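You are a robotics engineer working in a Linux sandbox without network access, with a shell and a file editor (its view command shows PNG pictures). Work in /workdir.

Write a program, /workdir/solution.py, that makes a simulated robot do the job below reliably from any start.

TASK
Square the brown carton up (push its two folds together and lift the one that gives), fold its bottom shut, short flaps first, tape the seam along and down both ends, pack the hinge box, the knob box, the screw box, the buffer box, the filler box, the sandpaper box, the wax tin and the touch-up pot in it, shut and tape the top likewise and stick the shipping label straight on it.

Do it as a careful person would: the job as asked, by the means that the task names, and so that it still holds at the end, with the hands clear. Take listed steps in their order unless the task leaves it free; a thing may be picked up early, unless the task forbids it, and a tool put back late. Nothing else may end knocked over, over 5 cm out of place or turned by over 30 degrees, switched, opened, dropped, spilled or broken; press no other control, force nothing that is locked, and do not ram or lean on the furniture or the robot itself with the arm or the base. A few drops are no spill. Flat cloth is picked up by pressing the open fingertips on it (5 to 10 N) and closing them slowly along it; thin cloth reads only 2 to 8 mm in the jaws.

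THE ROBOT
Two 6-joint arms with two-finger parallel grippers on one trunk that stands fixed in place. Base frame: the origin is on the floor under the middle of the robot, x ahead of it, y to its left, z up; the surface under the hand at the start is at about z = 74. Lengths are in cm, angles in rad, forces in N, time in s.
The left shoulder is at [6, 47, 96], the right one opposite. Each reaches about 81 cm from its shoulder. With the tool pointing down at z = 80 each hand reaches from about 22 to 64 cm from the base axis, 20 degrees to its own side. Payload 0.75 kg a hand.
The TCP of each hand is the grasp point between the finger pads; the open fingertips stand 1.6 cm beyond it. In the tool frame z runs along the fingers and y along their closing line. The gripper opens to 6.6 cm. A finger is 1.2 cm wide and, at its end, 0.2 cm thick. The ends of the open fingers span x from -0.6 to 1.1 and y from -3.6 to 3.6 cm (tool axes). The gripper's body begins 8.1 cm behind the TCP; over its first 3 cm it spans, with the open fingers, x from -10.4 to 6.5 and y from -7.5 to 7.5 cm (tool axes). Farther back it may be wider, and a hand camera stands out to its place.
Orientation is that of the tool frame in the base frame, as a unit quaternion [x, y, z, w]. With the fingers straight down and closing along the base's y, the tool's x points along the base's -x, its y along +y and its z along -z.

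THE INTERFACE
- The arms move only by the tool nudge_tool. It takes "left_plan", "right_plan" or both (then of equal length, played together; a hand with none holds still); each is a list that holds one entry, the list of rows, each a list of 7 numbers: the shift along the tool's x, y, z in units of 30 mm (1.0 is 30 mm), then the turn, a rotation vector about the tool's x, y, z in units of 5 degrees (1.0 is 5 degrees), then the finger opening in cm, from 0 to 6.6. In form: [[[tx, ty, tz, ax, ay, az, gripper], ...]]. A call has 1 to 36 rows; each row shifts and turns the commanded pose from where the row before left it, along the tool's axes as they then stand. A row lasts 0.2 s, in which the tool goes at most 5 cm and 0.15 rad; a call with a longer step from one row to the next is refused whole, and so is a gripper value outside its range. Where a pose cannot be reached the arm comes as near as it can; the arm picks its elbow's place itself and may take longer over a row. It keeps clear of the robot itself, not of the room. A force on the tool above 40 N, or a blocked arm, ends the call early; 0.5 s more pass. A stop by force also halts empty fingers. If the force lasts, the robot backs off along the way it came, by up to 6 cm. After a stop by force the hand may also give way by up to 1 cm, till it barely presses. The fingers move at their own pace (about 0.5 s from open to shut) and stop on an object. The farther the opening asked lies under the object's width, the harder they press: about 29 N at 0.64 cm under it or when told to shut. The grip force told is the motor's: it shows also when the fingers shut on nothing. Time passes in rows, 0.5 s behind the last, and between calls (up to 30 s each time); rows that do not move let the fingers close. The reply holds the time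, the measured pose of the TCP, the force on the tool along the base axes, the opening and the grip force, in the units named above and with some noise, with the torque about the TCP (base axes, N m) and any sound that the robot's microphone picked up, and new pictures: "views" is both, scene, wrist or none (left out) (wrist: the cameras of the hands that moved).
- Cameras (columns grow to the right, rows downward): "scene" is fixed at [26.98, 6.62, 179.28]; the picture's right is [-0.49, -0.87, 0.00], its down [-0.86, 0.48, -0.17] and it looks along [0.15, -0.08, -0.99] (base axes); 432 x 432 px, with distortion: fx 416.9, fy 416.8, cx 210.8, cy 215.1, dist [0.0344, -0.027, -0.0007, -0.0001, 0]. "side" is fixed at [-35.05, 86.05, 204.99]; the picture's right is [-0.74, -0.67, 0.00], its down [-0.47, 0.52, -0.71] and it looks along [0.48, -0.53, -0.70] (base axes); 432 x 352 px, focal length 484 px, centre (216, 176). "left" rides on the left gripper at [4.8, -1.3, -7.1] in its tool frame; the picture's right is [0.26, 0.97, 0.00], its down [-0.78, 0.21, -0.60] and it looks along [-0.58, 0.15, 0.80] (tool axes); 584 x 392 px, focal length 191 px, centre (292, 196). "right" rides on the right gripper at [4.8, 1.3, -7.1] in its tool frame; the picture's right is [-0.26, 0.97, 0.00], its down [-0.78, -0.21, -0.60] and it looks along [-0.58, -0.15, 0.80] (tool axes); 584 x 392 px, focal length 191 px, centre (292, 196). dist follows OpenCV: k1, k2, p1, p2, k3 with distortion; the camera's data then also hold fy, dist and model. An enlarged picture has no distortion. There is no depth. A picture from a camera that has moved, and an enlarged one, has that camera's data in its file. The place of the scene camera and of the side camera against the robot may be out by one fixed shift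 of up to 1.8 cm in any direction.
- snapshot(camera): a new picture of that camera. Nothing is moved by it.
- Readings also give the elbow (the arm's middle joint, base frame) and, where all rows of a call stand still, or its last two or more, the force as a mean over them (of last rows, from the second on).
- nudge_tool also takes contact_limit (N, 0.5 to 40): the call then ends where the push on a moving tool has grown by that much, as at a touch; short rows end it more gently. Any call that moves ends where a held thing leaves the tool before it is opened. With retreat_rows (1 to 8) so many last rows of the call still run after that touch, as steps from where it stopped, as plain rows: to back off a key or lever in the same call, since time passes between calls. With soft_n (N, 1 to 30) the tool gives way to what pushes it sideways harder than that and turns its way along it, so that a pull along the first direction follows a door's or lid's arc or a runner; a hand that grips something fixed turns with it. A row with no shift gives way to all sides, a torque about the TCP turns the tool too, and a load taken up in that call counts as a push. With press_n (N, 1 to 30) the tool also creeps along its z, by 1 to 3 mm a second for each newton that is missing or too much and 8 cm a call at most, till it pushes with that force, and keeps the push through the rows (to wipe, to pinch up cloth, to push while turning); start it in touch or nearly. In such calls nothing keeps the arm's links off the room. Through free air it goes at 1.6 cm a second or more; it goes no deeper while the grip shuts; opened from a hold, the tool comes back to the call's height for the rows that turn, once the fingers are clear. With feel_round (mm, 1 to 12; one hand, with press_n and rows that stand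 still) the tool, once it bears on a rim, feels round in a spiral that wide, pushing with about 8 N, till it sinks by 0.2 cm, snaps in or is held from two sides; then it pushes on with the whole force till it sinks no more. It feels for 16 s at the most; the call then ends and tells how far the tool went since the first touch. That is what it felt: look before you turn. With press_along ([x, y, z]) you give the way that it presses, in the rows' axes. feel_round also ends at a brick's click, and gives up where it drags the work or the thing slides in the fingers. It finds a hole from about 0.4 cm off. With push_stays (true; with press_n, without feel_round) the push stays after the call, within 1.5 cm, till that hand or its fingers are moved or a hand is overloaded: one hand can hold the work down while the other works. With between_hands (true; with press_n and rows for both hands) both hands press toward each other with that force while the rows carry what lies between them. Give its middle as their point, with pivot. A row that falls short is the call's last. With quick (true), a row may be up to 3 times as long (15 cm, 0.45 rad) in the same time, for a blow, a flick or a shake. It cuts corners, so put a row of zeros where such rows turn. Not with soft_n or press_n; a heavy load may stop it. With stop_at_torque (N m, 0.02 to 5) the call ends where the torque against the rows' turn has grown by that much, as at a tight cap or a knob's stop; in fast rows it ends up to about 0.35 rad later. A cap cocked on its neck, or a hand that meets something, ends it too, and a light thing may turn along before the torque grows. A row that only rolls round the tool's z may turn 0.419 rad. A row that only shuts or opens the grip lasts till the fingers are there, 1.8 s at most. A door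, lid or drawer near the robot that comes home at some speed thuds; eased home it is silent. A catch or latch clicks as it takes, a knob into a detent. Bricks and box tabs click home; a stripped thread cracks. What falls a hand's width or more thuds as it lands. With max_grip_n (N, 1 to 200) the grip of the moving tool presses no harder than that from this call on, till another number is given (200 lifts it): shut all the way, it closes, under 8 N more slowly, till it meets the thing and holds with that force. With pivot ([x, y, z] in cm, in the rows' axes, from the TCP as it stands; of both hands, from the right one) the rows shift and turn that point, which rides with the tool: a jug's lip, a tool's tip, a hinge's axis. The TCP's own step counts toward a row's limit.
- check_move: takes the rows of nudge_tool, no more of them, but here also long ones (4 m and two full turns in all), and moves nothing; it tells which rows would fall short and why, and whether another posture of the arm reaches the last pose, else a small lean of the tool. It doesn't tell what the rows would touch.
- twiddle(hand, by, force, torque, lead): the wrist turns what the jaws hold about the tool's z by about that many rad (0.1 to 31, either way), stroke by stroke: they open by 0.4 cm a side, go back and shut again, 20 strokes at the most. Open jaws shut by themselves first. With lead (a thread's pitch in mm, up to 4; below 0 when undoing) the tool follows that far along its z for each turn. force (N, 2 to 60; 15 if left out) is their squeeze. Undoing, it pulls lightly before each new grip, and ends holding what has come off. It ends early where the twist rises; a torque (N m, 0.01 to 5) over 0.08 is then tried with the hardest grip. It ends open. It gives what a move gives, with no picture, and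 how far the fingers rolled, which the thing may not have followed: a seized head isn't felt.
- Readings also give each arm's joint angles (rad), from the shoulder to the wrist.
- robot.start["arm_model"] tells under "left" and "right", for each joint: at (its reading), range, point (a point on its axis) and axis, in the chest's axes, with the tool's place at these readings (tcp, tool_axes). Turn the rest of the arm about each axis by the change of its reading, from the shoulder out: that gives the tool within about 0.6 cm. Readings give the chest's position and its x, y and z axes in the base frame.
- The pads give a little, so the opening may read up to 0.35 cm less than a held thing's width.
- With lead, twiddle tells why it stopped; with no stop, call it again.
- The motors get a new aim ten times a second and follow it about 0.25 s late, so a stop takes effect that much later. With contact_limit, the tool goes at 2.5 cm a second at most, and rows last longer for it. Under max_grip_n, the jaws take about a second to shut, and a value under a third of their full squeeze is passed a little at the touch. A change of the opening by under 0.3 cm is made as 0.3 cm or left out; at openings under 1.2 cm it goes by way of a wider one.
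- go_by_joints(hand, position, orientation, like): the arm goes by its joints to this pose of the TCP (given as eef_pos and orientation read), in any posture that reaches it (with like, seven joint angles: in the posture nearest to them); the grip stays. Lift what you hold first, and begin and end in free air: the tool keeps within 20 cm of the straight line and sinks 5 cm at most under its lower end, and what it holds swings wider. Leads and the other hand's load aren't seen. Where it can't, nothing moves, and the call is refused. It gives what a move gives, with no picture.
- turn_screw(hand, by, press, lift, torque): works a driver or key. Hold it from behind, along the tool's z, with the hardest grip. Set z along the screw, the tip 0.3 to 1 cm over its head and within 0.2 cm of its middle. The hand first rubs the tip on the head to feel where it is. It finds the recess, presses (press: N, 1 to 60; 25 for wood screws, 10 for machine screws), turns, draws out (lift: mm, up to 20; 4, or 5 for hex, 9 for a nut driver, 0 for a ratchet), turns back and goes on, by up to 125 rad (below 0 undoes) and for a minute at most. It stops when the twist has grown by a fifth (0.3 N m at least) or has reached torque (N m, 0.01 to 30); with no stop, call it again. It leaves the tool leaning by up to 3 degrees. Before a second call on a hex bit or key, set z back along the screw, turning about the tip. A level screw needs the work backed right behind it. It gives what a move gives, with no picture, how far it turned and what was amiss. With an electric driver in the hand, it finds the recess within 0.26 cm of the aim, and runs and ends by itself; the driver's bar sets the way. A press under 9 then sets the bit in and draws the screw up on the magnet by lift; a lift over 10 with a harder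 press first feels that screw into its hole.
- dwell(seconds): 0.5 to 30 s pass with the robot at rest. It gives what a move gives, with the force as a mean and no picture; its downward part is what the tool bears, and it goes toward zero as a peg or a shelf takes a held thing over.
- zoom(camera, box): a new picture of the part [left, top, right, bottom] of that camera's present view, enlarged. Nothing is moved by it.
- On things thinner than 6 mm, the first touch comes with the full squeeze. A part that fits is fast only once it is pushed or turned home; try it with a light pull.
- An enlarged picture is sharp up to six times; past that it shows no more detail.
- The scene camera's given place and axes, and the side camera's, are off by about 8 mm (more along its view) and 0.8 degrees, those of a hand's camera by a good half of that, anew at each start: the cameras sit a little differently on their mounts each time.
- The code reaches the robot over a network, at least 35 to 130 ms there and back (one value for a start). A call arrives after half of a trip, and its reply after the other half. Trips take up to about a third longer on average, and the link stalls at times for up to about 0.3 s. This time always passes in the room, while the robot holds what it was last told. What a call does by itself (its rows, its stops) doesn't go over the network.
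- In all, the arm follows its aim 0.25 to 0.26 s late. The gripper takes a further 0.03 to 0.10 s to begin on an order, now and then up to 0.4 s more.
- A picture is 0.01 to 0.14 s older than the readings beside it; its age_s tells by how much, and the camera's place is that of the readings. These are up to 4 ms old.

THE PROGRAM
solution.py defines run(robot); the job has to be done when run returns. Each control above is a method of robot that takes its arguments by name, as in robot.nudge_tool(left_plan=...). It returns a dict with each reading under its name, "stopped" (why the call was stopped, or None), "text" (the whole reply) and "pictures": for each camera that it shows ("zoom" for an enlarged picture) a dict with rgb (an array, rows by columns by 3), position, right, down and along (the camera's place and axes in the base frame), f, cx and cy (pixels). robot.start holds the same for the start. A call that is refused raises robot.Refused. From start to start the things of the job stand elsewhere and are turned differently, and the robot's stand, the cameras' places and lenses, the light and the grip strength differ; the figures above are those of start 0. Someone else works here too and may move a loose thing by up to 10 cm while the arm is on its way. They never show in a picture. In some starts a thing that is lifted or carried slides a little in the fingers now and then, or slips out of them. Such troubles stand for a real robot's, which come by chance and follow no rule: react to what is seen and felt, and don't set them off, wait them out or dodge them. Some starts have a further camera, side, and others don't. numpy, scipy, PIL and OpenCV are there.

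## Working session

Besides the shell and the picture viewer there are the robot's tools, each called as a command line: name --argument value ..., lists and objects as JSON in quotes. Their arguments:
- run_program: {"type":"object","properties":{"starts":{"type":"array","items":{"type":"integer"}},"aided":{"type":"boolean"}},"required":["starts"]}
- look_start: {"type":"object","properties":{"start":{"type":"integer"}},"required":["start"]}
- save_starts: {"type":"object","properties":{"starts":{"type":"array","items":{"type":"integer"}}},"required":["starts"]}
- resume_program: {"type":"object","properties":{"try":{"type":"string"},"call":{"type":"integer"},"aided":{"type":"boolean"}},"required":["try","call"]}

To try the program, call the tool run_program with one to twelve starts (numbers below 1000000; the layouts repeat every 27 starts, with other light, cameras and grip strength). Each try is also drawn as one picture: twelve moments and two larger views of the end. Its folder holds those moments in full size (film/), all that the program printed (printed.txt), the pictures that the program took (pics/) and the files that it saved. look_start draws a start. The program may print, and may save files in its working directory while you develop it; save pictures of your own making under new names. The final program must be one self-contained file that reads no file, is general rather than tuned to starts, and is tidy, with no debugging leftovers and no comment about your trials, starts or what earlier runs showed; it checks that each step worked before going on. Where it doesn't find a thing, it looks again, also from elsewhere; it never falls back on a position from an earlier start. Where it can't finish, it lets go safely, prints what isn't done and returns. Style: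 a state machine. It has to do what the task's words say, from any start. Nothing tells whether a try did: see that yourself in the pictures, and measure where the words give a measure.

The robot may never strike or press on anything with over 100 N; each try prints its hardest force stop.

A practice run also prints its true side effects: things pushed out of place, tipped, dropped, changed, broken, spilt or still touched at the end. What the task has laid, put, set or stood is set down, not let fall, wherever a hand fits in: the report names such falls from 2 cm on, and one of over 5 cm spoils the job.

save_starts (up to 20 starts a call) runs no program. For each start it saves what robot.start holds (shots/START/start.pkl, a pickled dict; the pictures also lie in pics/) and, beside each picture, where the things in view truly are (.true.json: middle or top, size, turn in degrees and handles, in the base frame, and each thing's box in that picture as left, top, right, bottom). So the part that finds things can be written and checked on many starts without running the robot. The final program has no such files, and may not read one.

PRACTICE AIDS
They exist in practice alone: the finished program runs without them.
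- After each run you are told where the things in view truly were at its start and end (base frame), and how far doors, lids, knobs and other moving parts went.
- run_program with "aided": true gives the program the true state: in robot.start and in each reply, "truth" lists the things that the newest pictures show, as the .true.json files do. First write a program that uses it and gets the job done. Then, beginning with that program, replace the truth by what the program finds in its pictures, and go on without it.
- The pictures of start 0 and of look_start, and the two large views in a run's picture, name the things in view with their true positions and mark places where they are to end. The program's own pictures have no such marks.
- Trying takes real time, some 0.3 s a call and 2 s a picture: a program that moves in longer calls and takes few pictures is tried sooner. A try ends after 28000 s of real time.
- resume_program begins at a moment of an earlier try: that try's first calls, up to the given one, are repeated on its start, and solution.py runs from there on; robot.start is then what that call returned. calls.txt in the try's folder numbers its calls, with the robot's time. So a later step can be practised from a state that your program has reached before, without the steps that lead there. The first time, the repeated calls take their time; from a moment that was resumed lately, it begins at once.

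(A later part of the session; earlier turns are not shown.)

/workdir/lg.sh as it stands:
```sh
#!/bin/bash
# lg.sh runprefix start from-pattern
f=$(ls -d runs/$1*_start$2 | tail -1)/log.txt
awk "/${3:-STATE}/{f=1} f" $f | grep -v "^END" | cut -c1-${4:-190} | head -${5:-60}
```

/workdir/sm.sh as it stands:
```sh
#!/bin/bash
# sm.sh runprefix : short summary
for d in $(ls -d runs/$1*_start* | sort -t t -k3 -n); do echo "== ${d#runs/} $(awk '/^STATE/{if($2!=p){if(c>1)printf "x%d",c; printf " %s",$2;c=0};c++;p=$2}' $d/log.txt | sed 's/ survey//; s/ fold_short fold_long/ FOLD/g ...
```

```bash
cd /workdir; for d in runs/089_start*; do echo -n "${d: -2} "; awk '/STATE open_up/{f=1} f&&/gives:1923/{a=$0} f&&/SQUEEZE/{printf "SQ %s %s | ",$2,$3} f&&/gives:1926|bend:1949|bend:1952/{match($0,/ r \[.*/); s=substr($0,RSTART+3); sub(/ g0.0.*/,"",s); sub(/^\[[^]]*\] /,"",s); printf "%s | ",s} /CARTON assess/&&f{match($0,/wall \[[0-9.]*/); print substr($0,RSTART,RLENGTH); exit}' $d/log.txt; done; echo; ./lg.sh 089 35 "gives:1923" 200 14
```

```text
27 SQ 26 2.79 | e[0.5 -0.8 0.2] F[-1 -10 -1] | e[0.6 -0.2 0.9] F[-7 -9 14] | e[0.5 0. 0.8] F[-6 -8 8] | wall [85.1
28 SQ 25 2.85 | e[0.7 -0.5 0.3] F[0 -8 -2] | e[0.6 -0.3 0.8] F[-6 -8 9] | e[0.6 0.1 0.9] F[-2 -4 8] | wall [37.4
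30 SQ 27 2.96 | e[0.7 -0.9 0.4] F[2 -11 0] | e[0.6 -0.4 1. ] F[-6 -11 11] | e[0.3 0.2 0.9] F[-4 -7 8] | wall [85.8
32 33 SQ 18 2.61 | e[0.1 -0.6 0. ] F[0 -7 -3] | e[0.1 -0. 0.9] F[6 1 5] | e[0.3 0. 0.8] F[-7 -7 5] | wall [87.1
35 SQ 26 2.72 | e[0.1 -0.5 -0.1] F[-1 -9 -2] | e[-0.1 -0.3 0.1] F[-3 -7 0] | e[0. -0.1 0.2] F[-5 -6 0] | wall [27.1
38 SQ 26 2.75 | e[0.3 -1. -0.4] F[-3 -16 1] | e[0.3 -0.1 1.1] F[3 -6 11] | e[0.3 0.4 1.1] F[-7 -10 10] | wall [91.9
39 SQ 26 2.64 | e[0.7 -0.6 0.2] F[1 -8 -2] | e[0.5 -0.3 1.1] F[3 -4 6] | e[0.4 -0. 0.1] F[-5 -4 0] | wall [29.5
43 SQ 23 2.95 | e[0.8 -0.6 0.4] F[-3 -10 -1] | e[0.3 -0.2 1.2] F[4 -2 9] | e[0.5 0.3 1. ] F[-5 -7 5] | wall [86.2
44 SQ 31 3.24 | e[0.5 -1. 0.2] F[-2 -12 0] | e[0.5 -0.4 1.1] F[-10 -14 20] | e[0.5 0. 0.9] F[-7 -10 14] | wall [98.3
49 SQ 26 2.78 | e[0.4 -0.7 -0. ] F[-2 -12 0] | e[0.4 -0.2 1. ] F[-6 -9 11] | e[0.4 0.2 0.8] F[-6 -7 6] | wall [86.3
51 SQ 30 3.32 | e[0.7 -1. 0.2] F[0 -14 1] | e[0.7 -0.6 0.9] F[-7 -13 11] | e[0.5 0.2 0.8] F[-4 -7 5] | wall [86.4

58 113 gives:1923 l [39.8 13. 74.1] e[1.3 1.4 0.3] F[-9 26 14] g0.0 r [34.4 -27.6 74.4] e[0.2 -1.2 -0.2] F[-11 -26 12] g0.0
  SQUEEZE 26 2.72
59 117 gives:1926 l [39.6 13.2 73.8] e[0.9 0.8 0.2] F[10 4 0] g0.0 r [34.5 -25.2 82.4] e[0.1 -0.5 -0.1] F[-1 -9 -2] g0.0
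60 122 bend:1949 l [38.5 4.6 74.4] e[0.8 0.4 -0.2] F[-3 9 2] g0.0 r [34.9 -19.3 90.3] e[-0.1 -0.3 0.1] F[-3 -7 0] g0.0
61 123 bend:1950 l [38.3 8.2 83.4] e[0.2 0. -0.2] F[6 -4 -5] g0.0
62 126 park:1555 l [28.2 32.8 109.9] e[0.2 -0.2 -0.1] F[0 -1 -3] g6.6
63 130 bend:1952 r [36.4 -7.4 85.8] e[0. -0.1 0.2] F[-5 -6 0] g0.0
65 142 bend:1955 r [34.3 -24.1 96.4] e[-0.1 -0.1 -0.2] F[0 1 -4] g0.0
STATE assess 65 t 142
66 144 measure_carton:1639 l [27.1 0.8 109.1] e[-0.2 0.1 -0.2] F[-3 8 -4] g6.6
68 147 measure_carton:1639 l [14.7 2.8 101.2] e[-0.1 -0.1 -0.2] F[-2 -8 0] g6.6
70 148 measure_carton:1639 r [34.8 -20.2 104.6] e[-0.1 -0.2 0.1] F[-5 -3 -4] g6.6
72 151 measure_carton:1639 r [31.9 -32. 98.6] e[-0.2 0.1 -0.2] F[6 -1 -1] g6.6
  CARTON assess lying 4 m0.74 [39.4 -7.1 -3.2] err [0.8 -0.7 -1.9] yaw -1 tilt 8 wall [27.1]/25 flaps [1.0, 0.0, 0.8, -0.1] / [0. 0. 0. 0.] 0.3s
```

```bash
cd /workdir; ls -d runs/08[0-8]* | sed 's/_start.*//' | uniq -c; for d in runs/08[678]_start*; do echo -n "${d:5} "; awk '/STATE open_up/{f=1} f&&/SQUEEZE/{printf "SQ %s %s | ",$2,$3} f&&/ bend:/&&/ r \[/{match($0,/ r \[.*/); s=substr($0,RSTART+3); sub(/ g[0-9].*/,"",s); sub(/^\[[^]]*\] /,"",s); printf "%s | ",s} /CARTON assess/&&f{match($0,/wall \[[0-9.]*/); printf "%s", substr($0,RSTART,RLENGTH); exit}' $d/log.txt; echo; done | cut -c1-200
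```

```text
      1 runs/080
      1 runs/081
      1 runs/082
      1 runs/083
      1 runs/084
      1 runs/085
      4 runs/086
      4 runs/087
      8 runs/088
086_start29 
086_start31 
086_start44 
086_start47 
087_start29 SQ 24 2.98 | e[0.4 -0.1 0.9] F[-6 -7 12] | e[0.4 0.3 1.9] F[-7 -12 18] | e[-0.2 -0.1 -0.4] F[1 0 -5] | wall [101.4
087_start31 SQ 27 2.88 | e[0.8 -0.7 1.1] F[-9 -16 15] | e[1. 0.2 2. ] F[-7 -11 18] | e[-0. 0. -0.] F[1 1 -4] | wall [88.9
087_start38 SQ 25 2.89 | e[0. 0. 0.] F[-2 -6 3] | wall [2.6
087_start47 SQ 22 3.09 | e[0.4 -0.1 0.9] F[-8 -11 13] | e[0.8 0.3 1.9] F[-7 -11 13] | e[-0.1 0.2 0.1] F[-1 0 -5] | wall [87.7
088_start29 SQ 26 2.92 | e[0.2 -0.5 0.6] F[-8 -11 11] | e[0.1 -0.3 0.1] F[-3 -5 2] | e[0.1 0.3 1.3] F[-6 -7 9] | e[-0.3 -0.1 -0.4] F[0 0 -6] | wall [79.7
088_start31 SQ 26 2.92 | e[0.4 -0.4 0.7] F[-7 -12 12] | e[0.4 -0.3 0.1] F[-2 -5 3] | e[0. -0.1 0.1] F[-5 -5 0] | e[-0.1 -0. -0.2] F[1 1 -4] | wall [33.8
088_start33 SQ 18 2.60 | e[0.2 -0.1 0.7] F[4 1 3] | e[0.4 -0.5 0.7] F[-1 -4 0] | e[0. 0. 0.2] F[-8 -7 -1] | e[-0. 0.1 -0.2] F[0 0 -4] | wall [29.3
088_start34 SQ 22 2.67 | e[0.5 -0.2 0.7] F[7 -2 5] | e[0.3 -0.5 0.5] F[6 -2 0] | e[0.1 -0.1 0.2] F[-5 -6 0] | e[0.2 -0.2 -0.1] F[1 0 -3] | wall [36.8
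088_start38 SQ 24 2.82 | e[0.1 -0.2 0.6] F[5 -2 6] | e[0.1 -0.3 0.6] F[4 -2 2] | e[0.1 -0.1 0.4] F[-6 -8 1] | e[-0.2 0.1 -0.1] F[-2 0 -4] | wall [38.0
088_start43 SQ 21 2.81 | e[0.4 -0.1 0.7] F[4 -3 6] | e[0.1 -0.3 0.6] F[3 -2 2] | e[0.2 0.2 0.2] F[-6 -7 0] | e[0. 0.1 0.1] F[-1 0 -5] | wall [35.8
088_start44 SQ 26 3.15 | e[0.7 -0.3 0.8] F[-6 -12 14] | e[0.6 -0.2 -0.1] F[-3 -6 1] | e[0.9 0.1 1.6] F[-6 -13 19] | e[0.1 -0. -0.1] F[-1 1 -4] | wall [91.7
088_start47 SQ 23 3.03 | SQ 24 3.08 | e[0.2 -0.1 0.6] F[-8 -11 8] | e[0.2 -0.1 0.3] F[-3 -6 1] | e[0.1 0.1 0.4] F[-6 -8 0] | e[-0.1 0.1 -0. ] F[-1 1 -5] | wall [26.5
```

```bash
cd /workdir; awk '/^class Squaring/,/^def plan_squaring/' src_c13/d_plan.py | head -90; awk '/    def square\(self\)/,/    def likely_cartons/' src_c13/e_job.py; diff <(awk '/^class Squaring/,/^def plan_squaring/' runs/088_start31/solution.py) <(awk '/^class Squaring/,/^def plan_squaring/' src_c13/d_plan.py) | head -20
```

```text
class Squaring:
    """The left fingers stop fold A while the right ones lead fold C up and over, so far that the carton springs
    back to square; on the way it is pushed `shift` to the right. A flat carton (`start` 0) only gives if the tips
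    of the shut fingers squeeze it right on its two crease lines. One that gapes is led in the open fork, and so is
    each from square on, as the crease would catch the shut tips."""

    STOPPED, LAST, FORK = 92, 140, 4.0
    CREASES = {LEFT: 0.25, RIGHT: 0.9}

    def __init__(self, blank, start, shift, x=0.0):
        self.blank, self.start, self.shift, self.x = blank, start, shift, x
        self.stop_style, self.lead_style = (27, 27, 0), (22, 0)
        self.gap, self.squeeze = (self.FORK, 0.8) if start else (0, 3.3)
        self.heights = dict(self.CREASES)

    def frame(self, angle):
        return self.blank @ Pose((0, -self.shift * ramp(angle, max(self.start, 56), self.STOPPED), 0))

    def carton(self, angle, reached=0):
        frame = self.frame(max(angle, reached))
        return Carton(LYING, *(frame @ vec(0, -2 * WIDE * cosd(angle), 0))[:2], heading(frame.R[:, 0]), 90 - angle)

    def press(self, angle):
        """How far each hand aims into the carton."""
        return np.interp(angle, (12, 30, 50), (self.squeeze / 2, 0.8, 0.4))

    def stop(self, angle, out=None):
        least, most, pitch = self.stop_style
        R = ry(-pitch * ramp(angle, 20, 60)) @ rx(-np.clip(angle - 43, least, most)) @ DOWN
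        _, y, z = (tip_at((0, 0, 0), R) @ hull(0)).T
        inside = (-y - z / np.tan(np.radians(max(angle, 20))))[z < 2 * WIDE * sind(max(angle, 20))].max()
        rise = 1.1 * ramp(angle, 42, 56)
        out = max(inside, 0.2) + (-self.press(angle) if out is None else out) - rise * cosd(angle) / sind(max(angle, 20))
        height = self.heights[LEFT] - 0.3 * ramp(angle, 15, 40) + rise
        return self.frame(angle) @ tip_at((self.x, FOLD_A + out, height), R)

    def ridge(self, angle):
        return vec(self.x, HINGE_B, 0.3) + 17.1 * vec(0, -cosd(angle), sind(angle))

    def lead(self, angle, out=None):
        if self.start:
            return self.fork(angle)
        tilt, pitch = self.lead_style
        R = ry(-pitch * ramp(angle, 30, 90)) @ rx(np.interp(angle, (30, 90), (tilt, 24))) @ DOWN
        tip = self.ridge(angle) + vec(0, -0.2, np.interp(angle, (0, 6), (self.heights[RIGHT] - 0.3, 0)))
        tip += unit(vec(self.x, FOLD_A, 0.3) - self.ridge(angle)) * (self.press(angle) if out is None else -out)
        tip -= vec(0, -cosd(angle), sind(angle)) * np.interp(angle, (8, 40, 85), (0, 0.4, 0.6))
        return self.frame(angle) @ tip_at(tip, R)

    def fork(self, angle, reached=0):
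        tilt, pitch = np.interp(angle, (40, 85, 150), (28 + self.lead_style[0], 30, 10)), self.lead_style[1]
        inner = 1 / cosd(tilt) if angle + tilt < 90 else cosd(tilt) + sind(tilt) * cosd(angle) / sind(angle)
        R = ry(-pitch) @ rx(tilt) @ DOWN
        sunk = np.interp(angle, (45, 80, 110, 140), (0, 1, 1, 0.3))
        tip = self.ridge(angle) + vec(0, self.FORK * inner, -sunk) - R[:, 1] * self.FORK / 2
        return self.frame(max(angle, reached)) @ tip_at(tip, R)

    def angles(self, last, step):
        return np.linspace(self.start, last, int((last - self.start) / step) + 2)

    def stop_way(self):
        beside = self.stop(self.start, 1.3) + -self.CREASES[LEFT] * EZ
        return [beside + 7 * EZ, beside, *map(self.stop, self.angles(self.STOPPED, 16))]

    def lead_way(self):
        beside = self.lead(self.start).ahead(-1.5) if self.start else self.lead(0, 1.3) + -self.CREASES[RIGHT] * EZ
        above = beside.ahead(-3) + 3 * EZ if self.start else beside + 7 * EZ
        return [above, beside, *map(self.lead, self.angles(self.STOPPED, 20)), *map(self.fork, (100, 120, self.LAST))]

    def sweep(self):
        angles = self.angles(self.LAST + 3, 10)
        return np.vstack([self.carton(max(a, 3)).points() for a in angles] + [self.carton(60, self.LAST).points()])

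    def room(self):
        """The points near the bench that the carton and the hands pass through."""
        hands = [pose @ hull(0) for pose in self.stop_way()[1::2]] + [self.lead_way()[1] @ hull(self.gap)]
        points = np.vstack([self.sweep(), *hands])
        return points[points[:, 2] < TABLE + 9]

    def choose_styles(self, obstacles):
        def left(*style):
            self.stop_style = style
            return rate(LEFT, self.stop_way(), 0, obstacles, enough=1.2) + (style[0] + style[1]) / 200 - style[2] / 100

        def right(*style):
            self.lead_style = style
            return rate(RIGHT, self.lead_way(), self.gap, obstacles) + style[0] / 40 - style[1] / 100 - 0.5

        tilts = [(27, 40), (27, 27)] + [(14, 36), (14, 20), (4, 20)] * bool(self.start)
        a, self.stop_style = best_of([(*tilt, pitch) for tilt in tilts for pitch in (0, 15)], left)
    def square(self):
        """Takes the raised fold of the gaping carton in the open right fingers."""
        angle = 90 - self.carton.shear
        plan = plan_squaring(self.carton.foot @ Pose((0, 2 * WIDE * cosd(angle), 0)), angle, self.obstacles(self.carton))[1]
        self.meet_folds(plan)
        self.push(left=plan.stop_way()[1], right=plan.lead_way()[1], speed=1.5)
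        return self.bend(plan, angle)

    def bend(self, plan, angle):
        """Leads the fold so far past square that the carton stays square."""
        angles = np.linspace(angle, plan.STOPPED, 18)
        self.carton = plan.carton(85, plan.LAST)
        self.push(left=list(map(plan.stop, angles)), right=list(map(plan.lead, angles)), speed=1.5)
        self.jaws(right=plan.FORK)
        self.push(left=[self.arms[LEFT].goal + plan.blank.R @ way for way in (vec(0, 1, 2), vec(0, 4, 9))], speed=2)
        self.park(LEFT)
        self.push(right=list(map(plan.fork, np.linspace(plan.STOPPED, plan.LAST, 14))), speed=1.5)
        self.robot.dwell(seconds=6)
        back = [plan.fork(angle, plan.LAST) for angle in np.linspace(plan.LAST, 86, 12)]
        self.push(right=[*back, back[-1].ahead(-7)], speed=1.5)
        return "assess"

    def likely_cartons(self):
```

```bash
cd /workdir; ./lg.sh 089 28 "STATE square" 200 32; ./lg.sh 088 31 "gives:19" 200 16 | tail -11
```

```text
STATE square 43 t 96
  PLAN plan_squaring 4.67 slide [0. 0.] shift 3 x 0 stop (27, 40, 0) lead (27, 0) 1.2s
44 100 meet_folds:1881 r [36.7 -33.8 90.8] e[0.2 0.1 0. ] F[-6 0 0] g0.0
45 106 meet_folds:1882 l [40.2 7. 81. ] e[0.4 0.1 0.2] F[-5 5 1] g0.0
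46 107 settle:386 l [40.2 6.9 80.8] e[0.3 -0. 0. ] F[-4 3 2] g0.0 r [36.2 -34. 90.6] e[-0.3 -0.1 -0.2] F[5 0 0] g0.0
47 108 settle:386 l [40.1 7. 80.7] e[0.2 -0. -0. ] F[-3 2 1] g0.0 r [36.8 -33.9 91.1] e[0.3 0. 0.3] F[-1 -1 -3] g0.0
48 109 settle:386 r [36.4 -33.9 90.8] e[-0.1 -0. 0. ] F[3 1 1] g0.0
49 111 feel_bench:1887 l [39.8 7.2 75.8] e[-0.1 0.2 0. ] F[0 1 2] g0.0
50 112 feel_bench:1890 l [40. 6.9 73.9] e[0.2 -0.1 0.2] F[-6 6 6] g0.0
51 113 feel_bench:1890 l [40.1 6.8 73.8] e[0.2 -0.1 0.5] F[-2 3 4] g0.0
52 114 feel_bench:1890 l [40.2 6.8 73.9] e[0.3 -0.1 0.8] F[-5 8 12] g0.0
53 115 square:1941 l [40.1 7. 74.4] e[0.2 0. 0.5] F[4 -3 -5] g0.0 r [36.4 -33.7 83.8] e[-0.1 0.2 0. ] F[1 -1 3] g0.0
54 117 square:1942 l [40. 5.8 73.9] e[0.3 0.8 0.1] F[-9 17 9] g0.0 r [37.1 -31.9 83.4] e[0.4 -0.4 0.3] F[-9 -14 9] g0.0
55 121 bend:1949 l [39.9 3. 74.9] e[0.4 0.5 -0.1] F[-4 8 2] g0.0 r [37.7 -21. 90.4] e[0.1 -0.3 0.1] F[-6 -7 1] g0.0
56 123 bend:1950 l [40. 6.7 84.2] e[0.1 0.2 0.3] F[6 -3 -4] g0.0
57 126 park:1555 l [27.7 32.8 109.8] e[-0.3 -0.2 -0.2] F[4 -3 1] g6.6 heard: thud
  NOTE 57 park:1555 heard: thud
58 130 bend:1952 r [38.8 -8.9 86. ] e[0.3 0.2 0.4] F[-3 -4 0] g0.0
60 141 bend:1955 r [37.4 -25.9 96.7] e[0.2 -0.1 0.1] F[1 0 -4] g0.0
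STATE assess 60 t 141
61 144 measure_carton:1639 l [27.6 -0.6 108.5] e[-0.1 0.2 -0.3] F[-4 7 -4] g6.6
63 146 measure_carton:1639 l [15.8 1.2 100.1] e[0. 0.1 0. ] F[-1 -7 0] g6.6
65 148 measure_carton:1639 r [36.6 -22. 104.6] e[0.2 -0.1 0.2] F[-6 -3 -2] g6.6
67 150 measure_carton:1639 r [32.7 -33.7 98.7] e[-0.2 -0. -0.1] F[5 -1 -1] g6.6
  CARTON assess lying 4 m0.90 [37.1 -10. 5.8] err [0.1 0.4 -0.2] yaw 1 tilt 0 wall [39.7]/41 flaps [-0.0, 0.2, None, 0.3] / [0. 0. 0. 0.] 0.2s
STATE square 68 t 150
  PLAN plan_squaring 4.04 slide [0. 0.] shift 12 x 0 stop (27, 40, 0) lead (27, 0) 0.9s
  PLAN pick_options filler box [34. 20.] 17 0.4s
  PLAN plan_setting_aside filler box 6.77 ('left', 0, 0, 0) [34. 20.] -> [61.5 43.5] 0.4s
69 156 park:1555 r [28.2 -33.1 110.2] e[0.1 -0.1 0.2] F[0 0 -3] g6.6
70 162 pick:1839 l [34.8 20.1 80.7] e[0.2 -0. 0.1] F[2 -1 3] g5.6
  SEE filler box True m1.00 moved 0.1 err [-0.6 0.5] 2
57 111 gives:1917 l [39.2 1.8 74.2] e[1. 1.5 0. ] F[-9 27 12] g0.0 r [36.8 -39.3 74.8] e[0.1 -1.4 -0. ] F[-4 -25 7] g0.0
  SQUEEZE 26 2.92
58 114 gives:1920 l [39.3 1.8 74.2] e[1.1 0.7 0.2] F[8 4 -1] g0.0 r [37.1 -37.1 82.7] e[0.3 -0.9 0.1] F[-1 -11 0] g0.0
59 119 bend:1939 l [39. -0.5 74.6] e[0.9 0.8 -0.4] F[-5 17 3] g0.0 r [37.6 -25. 91.3] e[0.4 -0.4 0.7] F[-7 -12 12] g0.0
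60 120 bend:1940 r [37.6 -24.8 90.7] e[0.4 -0.3 0.1] F[-2 -5 3] g3.9
61 122 bend:1941 l [37.8 2.6 83.6] e[-0.4 -0.1 -0.4] F[5 -4 -4] g0.0
62 125 park:1568 l [28.2 33.1 109.8] e[0.2 0.1 -0.2] F[4 -3 3] g6.6
63 129 bend:1943 r [37.7 -11.4 84.7] e[0. -0.1 0.1] F[-5 -5 0] g4.0
65 140 bend:1946 r [36.9 -28.1 95.3] e[-0.1 -0. -0.2] F[1 1 -4] g4.0
STATE assess 65 t 140
66 143 measure_carton:1652 l [27.8 -6. 105.3] e[-0.2 0.1 0.1] F[-2 8 -4] g6.6
```

```bash
cd /workdir; ./sm.sh 088 '' 2 | cut -c1-220; ./lg.sh 088 31 "STATE square" 200 20;  ./lg.sh 088 43 "STATE square" 200 20
```

```text
== 088_start29  clear Rx2 clearx2 OPEN stand FOLD TAPE TAPE turn_over packx10 FOLD TAPE LABEL | done 760 t 1386 | wall 79 79 
TROUBLE clear 28 row 5 (left hand):  40 N
TROUBLE recover 35 the hinge box slipped out [2324, 2317]
== 088_start31  clearx2 OPEN square assess square assess square assess square assess square assess square assess give_up | done 190 t 430 | wall 33 32 30 25 19 19 
== 088_start33  clearx2 OPEN square assess square assess clearx2 OPEN square assess square assess clearx2 OPEN R assess R assess R assess give_up | done 281 t 611 | wall 29 25 14 34 22 14 
TROUBLE assess 216 the carton does not look as it should [1963, 1658]
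TROUBLE assess 236 the carton does not look as it should [1963, 1658]
== 088_start34  clearx2 OPEN square R assess square assess square assess clear R clear R clear give_up | done 147 t 305 | wall 36 28 24 18 
TROUBLE square 48 row 5 (left hand):  40 N
TROUBLE clear 111 the fingers missed the hinge box [1792, 1810]
== 088_start38  clearx2 OPEN square R assess square assess clear R clear R clear give_up | done 149 t 310 | wall 38 24 17 
TROUBLE square 61 row 2 (left hand):  40 N
TROUBLE clear 107 the wax tin is out of reach [1792, 1810]
== 088_start43  clearx2 OPEN square assess square assess square assess square assess square assess square assess give_up | done 191 t 418 | wall 35 30 25 22 28 25 
== 088_start44  clearx2 open_up R clear open_up R clear OPEN stand FOLD TAPE TAPE TAPE TAPE TAPE TAPE give_up | done 1211 t 1819 | wall 91 
TROUBLE open_up 62 row 6 (right hand):  42 N
TROUBLE open_up 79 row 6 (right hand):  43 N
== 088_start47  clearx3 OPEN square R assess R assess R assess give_up | done 162 t 312 | wall 26 26 26 26 26 26 
TROUBLE square 97 row 24 (right hand):  46 N
TROUBLE assess 117 the carton does not look as it should [1963, 1658]
STATE square 73 t 149
  PLAN plan_squaring -4.38 slide [0. 0.] shift 9 x 0 stop (14, 36, 0) fork (22, 0) 0.8s
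74 153 meet_folds:1885 r [43.3 -22.3 86.6] e[0.2 0.2 0.3] F[-4 -2 2] g4.0
75 160 meet_folds:1886 l [37.4 16.2 80.8] e[-0.2 -0.2 -0.1] F[1 0 2] g0.0
76 161 settle:386 l [37.7 16.5 80.7] e[0.1 0.1 -0.1] F[-1 1 3] g0.0 r [43. -22.6 86. ] e[-0.2 -0.1 -0.3] F[2 0 1] g4.0
77 162 settle:386 r [43. -22.6 86. ] e[-0.1 -0.1 -0.3] F[-4 -1 0] g4.0
78 162 settle:386 r [43.1 -22.6 86.1] e[-0. -0.1 -0.2] F[-4 -1 0] g4.0
79 164 square:1932 l [37.5 16.3 74.1] e[-0.1 -0.1 0.3] F[-5 7 12] g0.0 r [42.9 -20.4 81.6] e[0. -0.1 0.3] F[-4 -1 2] g4.0
80 169 bend:1939 l [39.2 6.5 75.2] e[0.2 -0.3 0.2] F[-5 5 3] g0.0 r [42.2 -15.5 89.7] e[0.1 -0. 0.3] F[-1 -1 -3] g4.0
81 170 bend:1940 r [42.2 -15.6 89.7] e[0.1 -0.1 0.3] F[-1 -1 -2] g4.0
82 172 bend:1941 l [38.2 10.4 84.2] e[-0.2 -0.4 0.1] F[5 -4 -3] g0.0
83 175 park:1568 l [28. 33.1 109.9] e[0. 0.1 -0.1] F[1 0 -3] g6.6
84 178 bend:1943 r [40.5 -4.1 84.7] e[0.1 -0.2 0.2] F[-6 -7 0] g4.0
86 189 bend:1946 r [43. -20.6 95.5] e[0.1 -0. 0.1] F[1 1 -4] g4.0
STATE assess 86 t 189
87 191 measure_carton:1652 l [29.8 1.7 108.9] e[0.1 -0.1 0.2] F[-4 7 -4] g6.6
89 194 measure_carton:1652 l [17.4 2.8 100.2] e[-0.2 -0.1 0.1] F[-1 -7 0] g6.6
91 195 measure_carton:1652 r [38.5 -17.6 105.3] e[-0.1 -0.2 0. ] F[1 0 -4] g6.6
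93 197 measure_carton:1652 r [36.1 -29.8 100. ] e[-0. 0.1 -0.2] F[6 0 0] g6.6
  CARTON assess lying 4 m0.78 [43. -19.5 8.2] err [0.3 -0.6 -1.6] yaw -1 tilt 7 wall [32.5]/36 flaps [0.9, 0.0, 0.9, 0.0] / [0. 0. 0. 0.] 0.2s
STATE square 69 t 135
  PLAN plan_squaring -0.20 slide [0. 0.] shift 9 x -2.5 stop (14, 36, 0) fork (22, 0) 0.6s
70 139 meet_folds:1885 r [40.1 -15.3 88.7] e[-0. 0.3 0.1] F[-4 -3 2] g4.0
71 143 meet_folds:1886 l [42.7 22.4 80.9] e[0.2 0.2 0.2] F[1 0 3] g0.0
72 144 settle:386 l [42.4 22.3 80.7] e[-0. 0.1 -0.1] F[0 0 2] g0.0 r [40.3 -15.7 88.5] e[0.1 -0. -0.1] F[2 1 -3] g4.0
73 146 square:1932 l [42.4 22.2 73.9] e[-0. 0. 0.2] F[0 1 2] g0.0 r [40.4 -13.3 83.9] e[0.1 0. 0.3] F[-5 -5 4] g4.0
74 150 bend:1939 l [42.2 12.9 75. ] e[0.3 0.3 -0.1] F[-6 3 3] g0.0 r [40.7 -9.8 89.7] e[0.1 0.2 0.2] F[-7 -6 -1] g4.0
75 152 bend:1940 r [40.7 -9.8 89.6] e[0.2 0.2 0.1] F[-6 -5 -2] g4.0
76 153 bend:1941 l [42.4 16.5 84.6] e[0.3 -0. 0.5] F[6 -3 -4] g0.0
77 156 park:1568 l [28.1 32.9 110.4] e[0.1 -0.1 0.4] F[0 -1 -5] g6.6
78 159 bend:1943 r [41.4 1.8 84.6] e[0.1 0.1 0.1] F[-8 -11 -2] g4.0
80 170 bend:1946 r [40.3 -14.9 95.6] e[0. 0.1 0.1] F[-1 0 -4] g4.0
STATE assess 80 t 170
81 172 measure_carton:1652 l [33.2 7. 109. ] e[-0. 0.2 -0.3] F[-5 7 -5] g6.6
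83 175 measure_carton:1652 l [20.5 7.1 101. ] e[-0. 0.2 -0.4] F[0 -8 -1] g6.6
85 176 measure_carton:1652 r [37. -9.2 106.3] e[0.1 -0. 0.6] F[-2 -2 -5] g6.6
87 179 measure_carton:1652 r [22.7 -10.2 103.3] e[-0.1 0.2 0.4] F[1 7 2] g6.6
  CARTON assess lying 4 m0.76 [43.9 -13.5 -2.3] err [0.8 -0.3 -1.5] yaw -0 tilt 6 wall [30.3]/33 flaps [1.0, -0.5, 1.1, 0.0] / [0. 0. 0. 0.] 0.2s
STATE square 88 t 179
  PLAN plan_squaring 0.56 slide [0. 0.] shift 0 x 0 stop (27, 27, 0) fork (22, 12) 0.8s
```

```bash
cd /workdir; cat src/c_vision.py
```

```text
# ---------------------------------------------------------------- pictures

UNSEEN, OTHER, BENCH, CARD, GREY, WHITE, BLUE, TEAL, YELLOW, RED, ORANGE, PURPLE, GREEN = range(13)
BENCH_RGB = vec(84, 96, 79)
PALETTE = {GREY: (0, 360, 0, 0.2, 0.3), BENCH: (72, 155, 0.09, 0.4, 0.19), WHITE: (0, 360, 0, 0.2, 0.66),
           CARD: (20, 47, 0.3, 0.68, 0.17), BLUE: (200, 245, 0.4, 1, 0.1), TEAL: (158, 198, 0.36, 1, 0.1),
           YELLOW: (44, 66, 0.55, 1, 0.15), RED: (340, 372, 0.45, 1, 0.12), ORANGE: (12, 38, 0.68, 1, 0.15),
           PURPLE: (252, 300, 0.3, 1, 0.1), GREEN: (92, 145, 0.4, 1, 0.1)}
FINGERTIPS = np.array([(0.55, -3.35, TIP), (0.3, 3.6, TIP)])


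def to_hsv(rgb):
    return cv2.split(cv2.cvtColor(np.float32(rgb) / 255, cv2.COLOR_RGB2HSV))


class View:
    """A hand camera's picture and the joint angles it was taken at."""

    def __init__(self, arm, picture):
        self.arm, self.rgb = arm, picture["rgb"]
        self.f, self.centre = picture["f"], vec(picture["cx"], picture["cy"])
        self.joints, self.way = inverse(arm.hand, arm.reported, arm.joints), arm.way.copy()
        self.seat = arm.reported.inv() @ Pose(picture["position"], axes(picture["along"], picture["right"]))
        self.develop()

    def place(self):
        arm = self.arm
        self.pose = forward(arm.hand, self.joints + arm.offsets + arm.play * self.way) @ self.seat @ arm.mount
        return self.pose

    def develop(self):
        """Sorts the pixels into the colours of PALETTE: hue from, hue to, saturation from, to, least brightness."""
        hue, saturation, value = to_hsv(cv2.GaussianBlur(np.float32(self.rgb * self.arm.gain), (0, 0), 0.5))
        self.colours = np.where(value > 0.27, OTHER, UNSEEN).astype(np.uint8)
        for colour, (h0, h1, s0, s1, v0) in PALETTE.items():
            self.colours[((hue - h0) % 360 <= h1 - h0) & (saturation >= s0) & (saturation <= s1) & (value > v0)] = colour
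        self.place()

    def local(self, points):
        return (points - self.pose.p) @ self.pose.R

    def pixels(self, local):
        return self.centre - 0.5 + self.f * local[..., :2] / np.maximum(local[..., 2:], 1e-3)

    def colour_at(self, points, colours=None):
        colours = self.colours if colours is None else colours
        u, v = np.moveaxis(np.round(self.pixels(self.local(points))).astype(int), -1, 0)
        height, width = colours.shape
        inside = (u >= 0) & (u < width) & (v >= 0) & (v < height)
        return np.where(inside, colours[v * inside, u * inside], UNSEEN)


def balance(arm, views):
    """Sets the camera's colour gains by the green of the bench."""
    rgb = np.vstack([view.rgb for view in views])
    hue, saturation, value = to_hsv(rgb)
    arm.gain = BENCH_RGB / np.median(rgb[(abs(hue - 130) < 60) & (abs(saturation - 0.24) < 0.16) & (value > 0.2)], axis=0)


def find_fingertips(view, mask):
    pixels = np.argwhere(cv2.morphologyEx(mask, cv2.MORPH_OPEN, np.ones((2, 2))))[:, ::-1]
    found = []
    for side in (-1, 1):
        end, root = view.pixels(view.seat.inv() @ np.array([(1, side * 3.4, TIP), (2, side * 4.3, -3)]))
        near = pixels[np.linalg.norm(pixels - end, axis=1) < 35]
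        reach = near @ unit(end - root)
        found.append(near[reach > reach.max() - 2].mean(axis=0))
    return np.array(found)


def match_features(views, masks):
    """Pairs of rays to the same spot: the numbers of the two views and the ray in each."""
    sift = cv2.SIFT_create(contrastThreshold=0.02, enable_precise_upscale=True)
    features, pairs = [], []
    for i, view in enumerate(views):
        free = 1 - cv2.dilate(masks[view.arm.hand], np.ones((13, 13)))
        keys, looks = sift.detectAndCompute(cv2.cvtColor(view.rgb, cv2.COLOR_RGB2GRAY), free)
        if len(keys) < 10:
            continue
        rays = np.array([[*((vec(*key.pt) + 0.5 - view.centre) / view.f), 1] for key in keys])
        looks = np.sqrt(looks / looks.sum(axis=1, keepdims=True))
        for j, other_rays, other_looks in features:
            unlike = np.sqrt(np.maximum(2 - 2 * looks @ other_looks.T, 0))
            best, two = unlike.argmin(axis=1), np.partition(unlike, 1, axis=1)
            sure = (unlike.argmin(axis=0)[best] == np.arange(len(best))) & (two[:, 0] < 0.75 * two[:, 1])
            pairs += [(i, j, *rays[k], *other_rays[best[k]]) for k in np.flatnonzero(sure)]
        features.append((i, rays, looks))
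    return np.array(pairs)


def ray_misses(views, pairs):
    """By how many pixels each pair of rays fails to meet."""
    places, turns = map(np.array, zip(*[(pose.p, pose.R) for pose in map(View.place, views)]))
    i, j = pairs[:, :2].astype(int).T
    a, b = np.einsum("nij,nj->ni", turns[i], pairs[:, 2:5]), np.einsum("nij,nj->ni", turns[j], pairs[:, 5:])
    base = places[j] - places[i]
    slopes = [np.einsum("nij,ni->nj", turns[k], np.cross(base, ray))[:, :2] for k, ray in ((i, b), (j, a))]
    return views[0].f * (a * np.cross(base, b)).sum(axis=1) / np.linalg.norm(np.hstack(slopes), axis=1)


class Calibration:
    """Finds the joint offsets, gear play and camera mounts under which views taken with open fingers agree."""

    SPREAD = np.tile(np.repeat([1, 2.5, 0.12, 0.35, 0.5], [3, 3, 6, 3, 3]), 2)

    def __init__(self, views):
        self.views, self.tips, masks = views, {}, {}
        for hand in SIDE:
            own = [view for view in views if view.arm.hand == hand]
            balance(own[0].arm, own)
            masks[hand] = np.uint8(np.percentile([(view.rgb * view.arm.gain).max(axis=2) for view in own], 85, axis=0) < 78)
            self.tips[hand] = own[0], find_fingertips(own[0], masks[hand])
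        self.pairs = match_features(views, masks)
        self.x = np.zeros(len(self.SPREAD))
        self.height = None
        self.solve(20, 12, 8, 5, 3, 2, 1.4, 1, 0.7, 0.7, 0.7)

    def mean_height(self):
        return np.mean([view.pose.p[2] for view in self.views])

    def misses(self, x):
        others = [x / self.SPREAD]
        for (view, seen), part in zip(self.tips.values(), x.reshape(2, -1)):
            arm, side = view.arm, -SIDE[view.arm.hand]
            arm.offsets, arm.play = part[:6], part[6:12]
            arm.mount = Pose(part[12:15], from_rotvec(np.radians(part[15:])))
            others.append((view.pixels((view.seat @ arm.mount).inv() @ (FINGERTIPS * vec(1, side, 1))[::side]) - seen).ravel())
        rays = ray_misses(self.views, self.pairs)
        return np.concatenate([rays, *others, [(self.mean_height() - self.height) / 0.01] if self.height else []])

    def solve(self, *scales):
        count = len(self.pairs)
        for scale in scales:
            now = self.misses(self.x)
            slopes = np.array([(self.misses(self.x + step * 1e-4) - now) / 1e-4 for step in np.eye(len(self.x))])
            weights = np.r_[0.3 / (1 + (now[:count] / scale) ** 2) / max(1, scale), np.ones(len(now) - count)]
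            self.x = self.x - np.linalg.solve(slopes * weights @ slopes.T, slopes @ (weights * now))
        self.agreeing = (abs(self.misses(self.x)[:count]) < 1).sum()
        for view in self.views:
            view.develop()

    def lower(self, cm):
        """Corrects a calibration under which the bench seems too high by so much."""
        self.height = self.mean_height() - 0.65 * cm
        self.solve(1, 0.7, 0.7)


# ---------------------------------------------------------------- fitting outlines

def look_of(own, partly=(), maybe=(), hiding=range(BLUE, GREEN + 1)):
    """What each colour says for a thing being there: its own, those it partly has, may have, or may hide behind."""
    worth = np.full(GREEN + 1, -1, np.float32)
    for colours, value in ((hiding, -0.4), ((UNSEEN, OTHER, *maybe), 0), (partly, 0.05), (own, 1)):
        worth[list(colours)] = value
    return worth


class Window:
    """The part of a view in which a thing is fitted, with each pixel's worth."""

    def __init__(self, view, look, points, margin):
        self.view, self.margin = view, margin
        local = view.local(points)
        self.range = np.linalg.norm(local.mean(axis=0))
        pixels = view.pixels(np.c_[local[:, :2], np.maximum(local[:, 2], 1)])
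        border = margin * view.f / max(local[:, 2].mean(), 8)
        size = view.colours.shape[::-1]
        self.low = np.clip(pixels.min(axis=0) - border, 0, size).astype(int)
        high = np.clip(pixels.max(axis=0) + border, 0, size).astype(int)
        self.worth = look[view.colours[self.low[1]:high[1], self.low[0]:high[0]]] * (local[:, 2].max() > 3)
        self.own = (self.worth == 1).sum()
        self.zoom = 1
        if self.own and max(self.worth.shape) < 110:
            self.zoom = 2
            self.worth = cv2.resize(self.worth, None, fx=2, fy=2)
        self.weight = min(1, self.range / 25) / self.zoom ** 2

    def draw(self, shapes):
        """The outline of convex shapes, each given by its corners."""
        mask = np.zeros(self.worth.shape, np.uint8)
        for shape in shapes:
            local = self.view.local(shape)
            front = local[:, 2] > 1
            if not front.all():
                a, b = local[front][:, None], local[~front][None]
                local = np.vstack([local[front], (a + (b - a) * (1 - a[..., 2:]) / (b - a)[..., 2:]).reshape(-1, 3)])
            if len(local):
                pixels = (self.view.pixels(local) - self.low + 0.5) * self.zoom - 0.5
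                cv2.fillConvexPoly(mask, cv2.convexHull(np.int32(pixels * 16)), 1, shift=4)
        return mask

    def score(self, shapes):
        mask = self.draw(shapes)
        return self.weight * cv2.mean(self.worth, mask)[0] * cv2.countNonZero(mask)

    def tally(self, shapes):
        """Inside the outline: own, alien, telling and all pixels; in a ring round it: own and telling pixels."""
        mask = self.draw(shapes)
        reach = int(self.margin / 2 * self.zoom * self.view.f / self.range)
        inside, ring = self.worth[mask > 0], self.worth[cv2.dilate(mask, np.ones((2 * reach + 1,) * 2)) > mask]
        return self.weight * vec((inside > 0.5).sum(), (inside < -0.3).sum(), (inside != 0).sum(), len(inside),
                                 (ring > 0.5).sum(), (ring != 0).sum())


def climb(score, x, steps, halvings=4):
    """Pattern search for the highest score."""
    x, best, steps = np.array(x, float), score(x), np.diag(np.array(steps, float))
    for _ in range(halvings + 1):
        for _ in range(12):
            before = x
            for step in steps[steps.any(axis=1)]:
                for trial in (x + step, x - step):
                    value = score(trial)
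                    if value > best:
                        x, best = trial, value
                        break
            if x is before:
                break
            value = score(2 * x - before)
            if value > best:
                x, best = 2 * x - before, value
        steps = steps / 2
    return best, x


def fit(views, look, model, starts, steps, margin=3.0, most=6, prior=lambda x: 0):
    """Fits model(x), a list of convex shapes, to the views; returns x and how well it matches, 1 at best."""
    points = np.vstack([shape for x in starts for shape in model(x)])
    windows = sorted((Window(view, look, points, margin) for view in views), key=lambda w: -w.own * w.weight * w.zoom ** 2)
    windows = [window for window in windows[:most] if window.own > 15]
    if not windows:
        return np.array(starts[0], float), 0

    def score(x):
        shapes = model(x)
        return sum(window.score(shapes) for window in windows) - prior(x)

    rough = max((climb(score, x, steps, 1) for x in starts), key=lambda found: found[0])[1]
    x = climb(score, rough, np.array(steps) / 2, 3)[1]
    own, alien, known, area, spill, ring = sum(window.tally(model(x)) for window in windows)
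    known = max(known, area / 3, 1)
    return x, min(1, 2.5 * own / known) - 2 * alien / known - 1.5 * spill / max(ring, 1)


def spots(views, look, z, size, near=None):
    """The likeliest places on the plane z for a thing of about this size, best first."""
    grid = np.stack(np.meshgrid(np.arange(14, 86, 0.5), np.arange(-70, 60, 0.5), [z], indexing="ij"), axis=-1)[:, :, 0]
    total, seen = 0, 0.5
    for view in views:
        colours = view.colour_at(grid)
        total, seen = total + (look[colours] == 1), seen + (colours != UNSEEN)
    plan = np.float32(total / seen)
    likely = cv2.GaussianBlur(plan, (0, 0), size * 0.6) - cv2.GaussianBlur(plan, (0, 0), size * 1.5)
    if near is not None:
        likely[np.linalg.norm(grid[..., :2] - near[:2], axis=-1) > 16] = 0
    peaks = (likely == cv2.dilate(likely, np.ones((9, 9)))) & (likely > max(0.02, 0.15 * likely.max()))
    return grid[peaks][np.argsort(-likely[peaks])]


def find_thing(views, thing, others=(), near=None):
    """Where the thing stands on the bench, not within other things, and how well it matches there."""
    def model(x):
        pose = on_table(*x)
        return [pose @ shape for shape in thing.shapes]

    places = [spot for spot in spots(views, thing.look, TABLE + thing.mark[2], thing.patch, near)
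              if all(block.distance(spot) > 1.2 for other in others for block in other.blocks())]
    found = [(0, None, 0)]
    for rank, spot in enumerate(places[:3]):
        x, match = fit(views, thing.look, model, [(*(spot - rz(yaw) @ thing.mark)[:2], yaw) for yaw in thing.yaws], thing.steps)
        if np.linalg.norm(on_table(*x) @ thing.mark - spot) < 2 + thing.patch / 2:
            found.append((match - 0.1 * rank, on_table(*x), match))
    return max(found, key=lambda one: one[0])[1:]


def refit(views, thing):
    """The thing's pose near where it was last seen, and how well it matches there."""
    def placed(x):
        return Pose((*x[:2], thing.pose.p[2]), rz(x[2]))

    x, match = fit(views, thing.look, lambda x: [placed(x) @ shape for shape in thing.shapes],
                   [(*thing.pose.p[:2], thing.yaw)], np.array(thing.steps) * 0.7)
    return placed(x), match


def fit_carton(views, guesses, loose=(12, 12, 12, 12)):
    """The carton that fits best, starting from the guesses; `loose` tells how unsure its flaps' angles are."""
    fits = []
    for stance in dict.fromkeys(guess.stance for guess in guesses):
        starts = [guess.values for guess in guesses if guess.stance == stance]
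        steps = vec(2, 2, 6, 6 * (stance != UPRIGHT), *np.multiply(loose, stance != LYING))
        x, match = fit(views, CARTON_LOOK, lambda x: Carton(stance, *x).shapes(), starts, steps, margin=9,
                       prior=lambda x: 15 * (((x - starts[0])[3:] / (steps[3:] + 1)) ** 2).sum())
        fits.append((Carton(stance, *x), match))
    return max(fits, key=lambda one: one[1])


def fit_hanging_gun(views, gun, tool, hanging):
    """The tool's pose in the frame of the gun that it holds, and how well that matches."""
    def changed(x):
        return (Pose(ROLL + x[:3], ry(x[3])) @ Pose(-ROLL)).inv() @ hanging

    def model(x):
        pose = tool @ changed(x).inv() @ Pose(-GUN_HIGH * EZ)
        return [pose @ shape for shape in (*gun.shapes, gun.band)]

    x, match = fit(views, gun.look, model, [(0, 0, 0, 0), (0, 0, -2.5, 15)], (0.8, 0.6, 0.8, 3), margin=6,
                   prior=lambda x: 15 * ((x / vec(1.5, 0.7, 3, 6)) ** 2).sum())
    return changed(x), match


def seeming_rise(views, thing):
    """By how much the thing seems to stand above the bench."""
    def model(x):
        return [(on_table(*x[:3]) + EZ * x[3]) @ shape for shape in thing.shapes]

    return fit(views, thing.look, model, [(*thing.pose.p[:2], thing.yaw, 0)], (0.5, 0.5, 0, 0.5), most=10)[0][3]


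# ---------------------------------------------------------------- things

class Thing:
    """Something on the bench, made of convex shapes; it is sought by a patch of its own colour at `mark`."""

    def __init__(self, name, look, shapes, mark, patch, yaws, steps=(1, 1, 12)):
        self.name, self.look, self.shapes, self.yaws, self.steps = name, look, shapes, yaws, steps
        self.mark, self.patch = vec(*mark), patch
        self.pose = None

    @property
    def yaw(self):
        return heading(self.pose.R[:, 0])

    def blocks(self):
        return [(Block if len(shape) <= 8 else Cylinder).around(self.name, self.pose, shape) for shape in self.shapes]


class Item(Thing):
    """One of the goods; its frame lies in the middle of its underside, with x along its length."""

    def __init__(self, name, colour, size, round_=False):
        self.colour, self.round = colour, round_
        look = look_of([GREY, WHITE]) if colour == WHITE else \
            look_of([colour], [GREY, WHITE], [CARD] if colour in (ORANGE, YELLOW) else [])
        super().__init__(name, look, [], (0, 0, 0), 0, (0,) if round_ else (0, 45, 90, 135), (1, 1, 0 if round_ else 12))
        self.resize(size)

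    def resize(self, size):
        self.size = self.length, self.width, self.height = size
        self.mark, self.patch = EZ * self.height * 0.8, self.width
        half = vec(self.length, self.width, 0) / 2
        self.shapes = [drum(0, half[0], 0, self.height) if self.round else corners(-half, half + EZ * self.height)]


def make_items():
    return {item.name: item for item in (
        Item("hinge box", BLUE, (7, 4.8, 3.6)), Item("knob box", TEAL, (5, 4.8, 4)),
        Item("screw box", YELLOW, (5.8, 4, 2.8)), Item("buffer box", RED, (5.5, 3.8, 2.2)),
        Item("filler box", ORANGE, (7, 3.4, 2.2)), Item("sandpaper box", PURPLE, (7, 4.8, 2.5)),
        Item("wax tin", GREEN, (5, 5, 2.6), True), Item("touch-up pot", WHITE, (4.4, 4.4, 4), True))}


class Gun(Thing):
    def __init__(self):
        shapes = [drum(ROLL, ROLL_RADIUS, 0.3, 5.4), corners((-15, -3, 1.2), (-1.9, -0.5, 4.6))]
        super().__init__("tape gun", look_of([RED, ORANGE], maybe=[CARD]), shapes, ROLL + EZ * 5, 10,
                         range(-180, 180, 30), (1.2, 1.2, 10))
        self.band = np.vstack([drum(ROLLER, 1.2, 0.5, 5.3), [(8.7, 2.9, 0.5), (8.7, 2.9, 5.3)]])

    def blocks(self):
        return super().blocks() + [Block.around(self.name, self.pose, corners((7, -6.4, 0), (15.4, -1, 5.8)))]


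class Label(Thing):
    """The label on its feeder; x runs from its free end into the feeder."""

    def __init__(self):
        sheet = corners((-LABEL_LONG, -LABEL_WIDE, FEEDER_HIGH), (LABEL_LONG, LABEL_WIDE, FEEDER_HIGH))[::2]
        super().__init__("shipping label", look_of([WHITE], [GREY]), [sheet], EZ * FEEDER_HIGH, 8, range(-60, 90, 30))

    def blocks(self):
        return [Block.around("label feeder", self.pose, corners((-3.3, -6, 0), (8.5, 6, FEEDER_HIGH))), *super().blocks()]


CARTON_LOOK = look_of([CARD], maybe=[ORANGE, YELLOW])
FOLD_A, HINGE_B, FOLD_C, BLANK = 12.0, -12.0, -29.1, HIGH + FLAP


class Blank(Thing):
    """The flat carton; its frame lies under the middle of the lower long wall, with y toward that wall's fold."""

    def __init__(self):
        sheet = np.array([(x, y, z) for x in (-BLANK, BLANK) for y, z in ((FOLD_A, 0.1), (FOLD_A, 0.7), (HINGE_B, 0.1), (FOLD_C, 1.1))])
        super().__init__("flat carton", CARTON_LOOK, [sheet], (0, (FOLD_A + FOLD_C) / 2, 0.8), 24, range(-60, 61, 30), (2, 2, 5))


class Clutter:
    """The rest of what stands on the bench: all room through which no view has shown the bare bench."""

    CELLS = (80, 140, 32)
    name, low, high = "clutter", vec(10, -75, TABLE + 0.5), vec(90, 65, TABLE + 32)

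    def __init__(self, views, things):
        cells = np.moveaxis(np.indices(self.CELLS), 0, -1) + self.low
        bare = np.zeros(self.CELLS, int)
        for view in views:
            bare += view.colour_at(cells, cv2.morphologyEx(np.uint8(view.colours == BENCH), cv2.MORPH_OPEN, np.ones((3, 3))))
        bench = np.zeros(self.CELLS[:2], np.uint8)
        seen = cv2.morphologyEx(np.uint8(bare[:, :, 0] > 1), cv2.MORPH_OPEN, np.ones((3, 3)))
        cv2.fillConvexPoly(bench, cv2.convexHull(cv2.findNonZero(seen)), 1)
        self.inland = ndimage.distance_transform_edt(bench)
        taken = (bare[:, :, 0] == 0) & (self.inland > 2)
        for block in (block for thing in things for block in thing.blocks()):
            taken &= block.distance(cells[:, :, 0] * vec(1, 1, 0) + EZ * block.pose.p[2]) > 1.6
        taken = ndimage.binary_opening(taken, np.ones((2, 2)))
        self.solid = np.logical_and.accumulate((bare == 0) & taken[..., None], axis=2)
        self.field = np.float32(ndimage.distance_transform_edt(~self.solid) - ndimage.distance_transform_edt(self.solid)) - 0.5

    def distance(self, points):
        cells = points - self.low
        beyond = np.linalg.norm(cells - np.clip(cells, 0, np.array(self.CELLS) - 1), axis=-1)
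        return ndimage.map_coordinates(self.field, np.moveaxis(cells, -1, 0), order=1, mode="nearest") + beyond

    def margin(self, points):
        """How far inside the bench's edge the points lie."""
        return ndimage.map_coordinates(self.inland, (points - self.low)[:, :2].T, order=1, mode="nearest")
```

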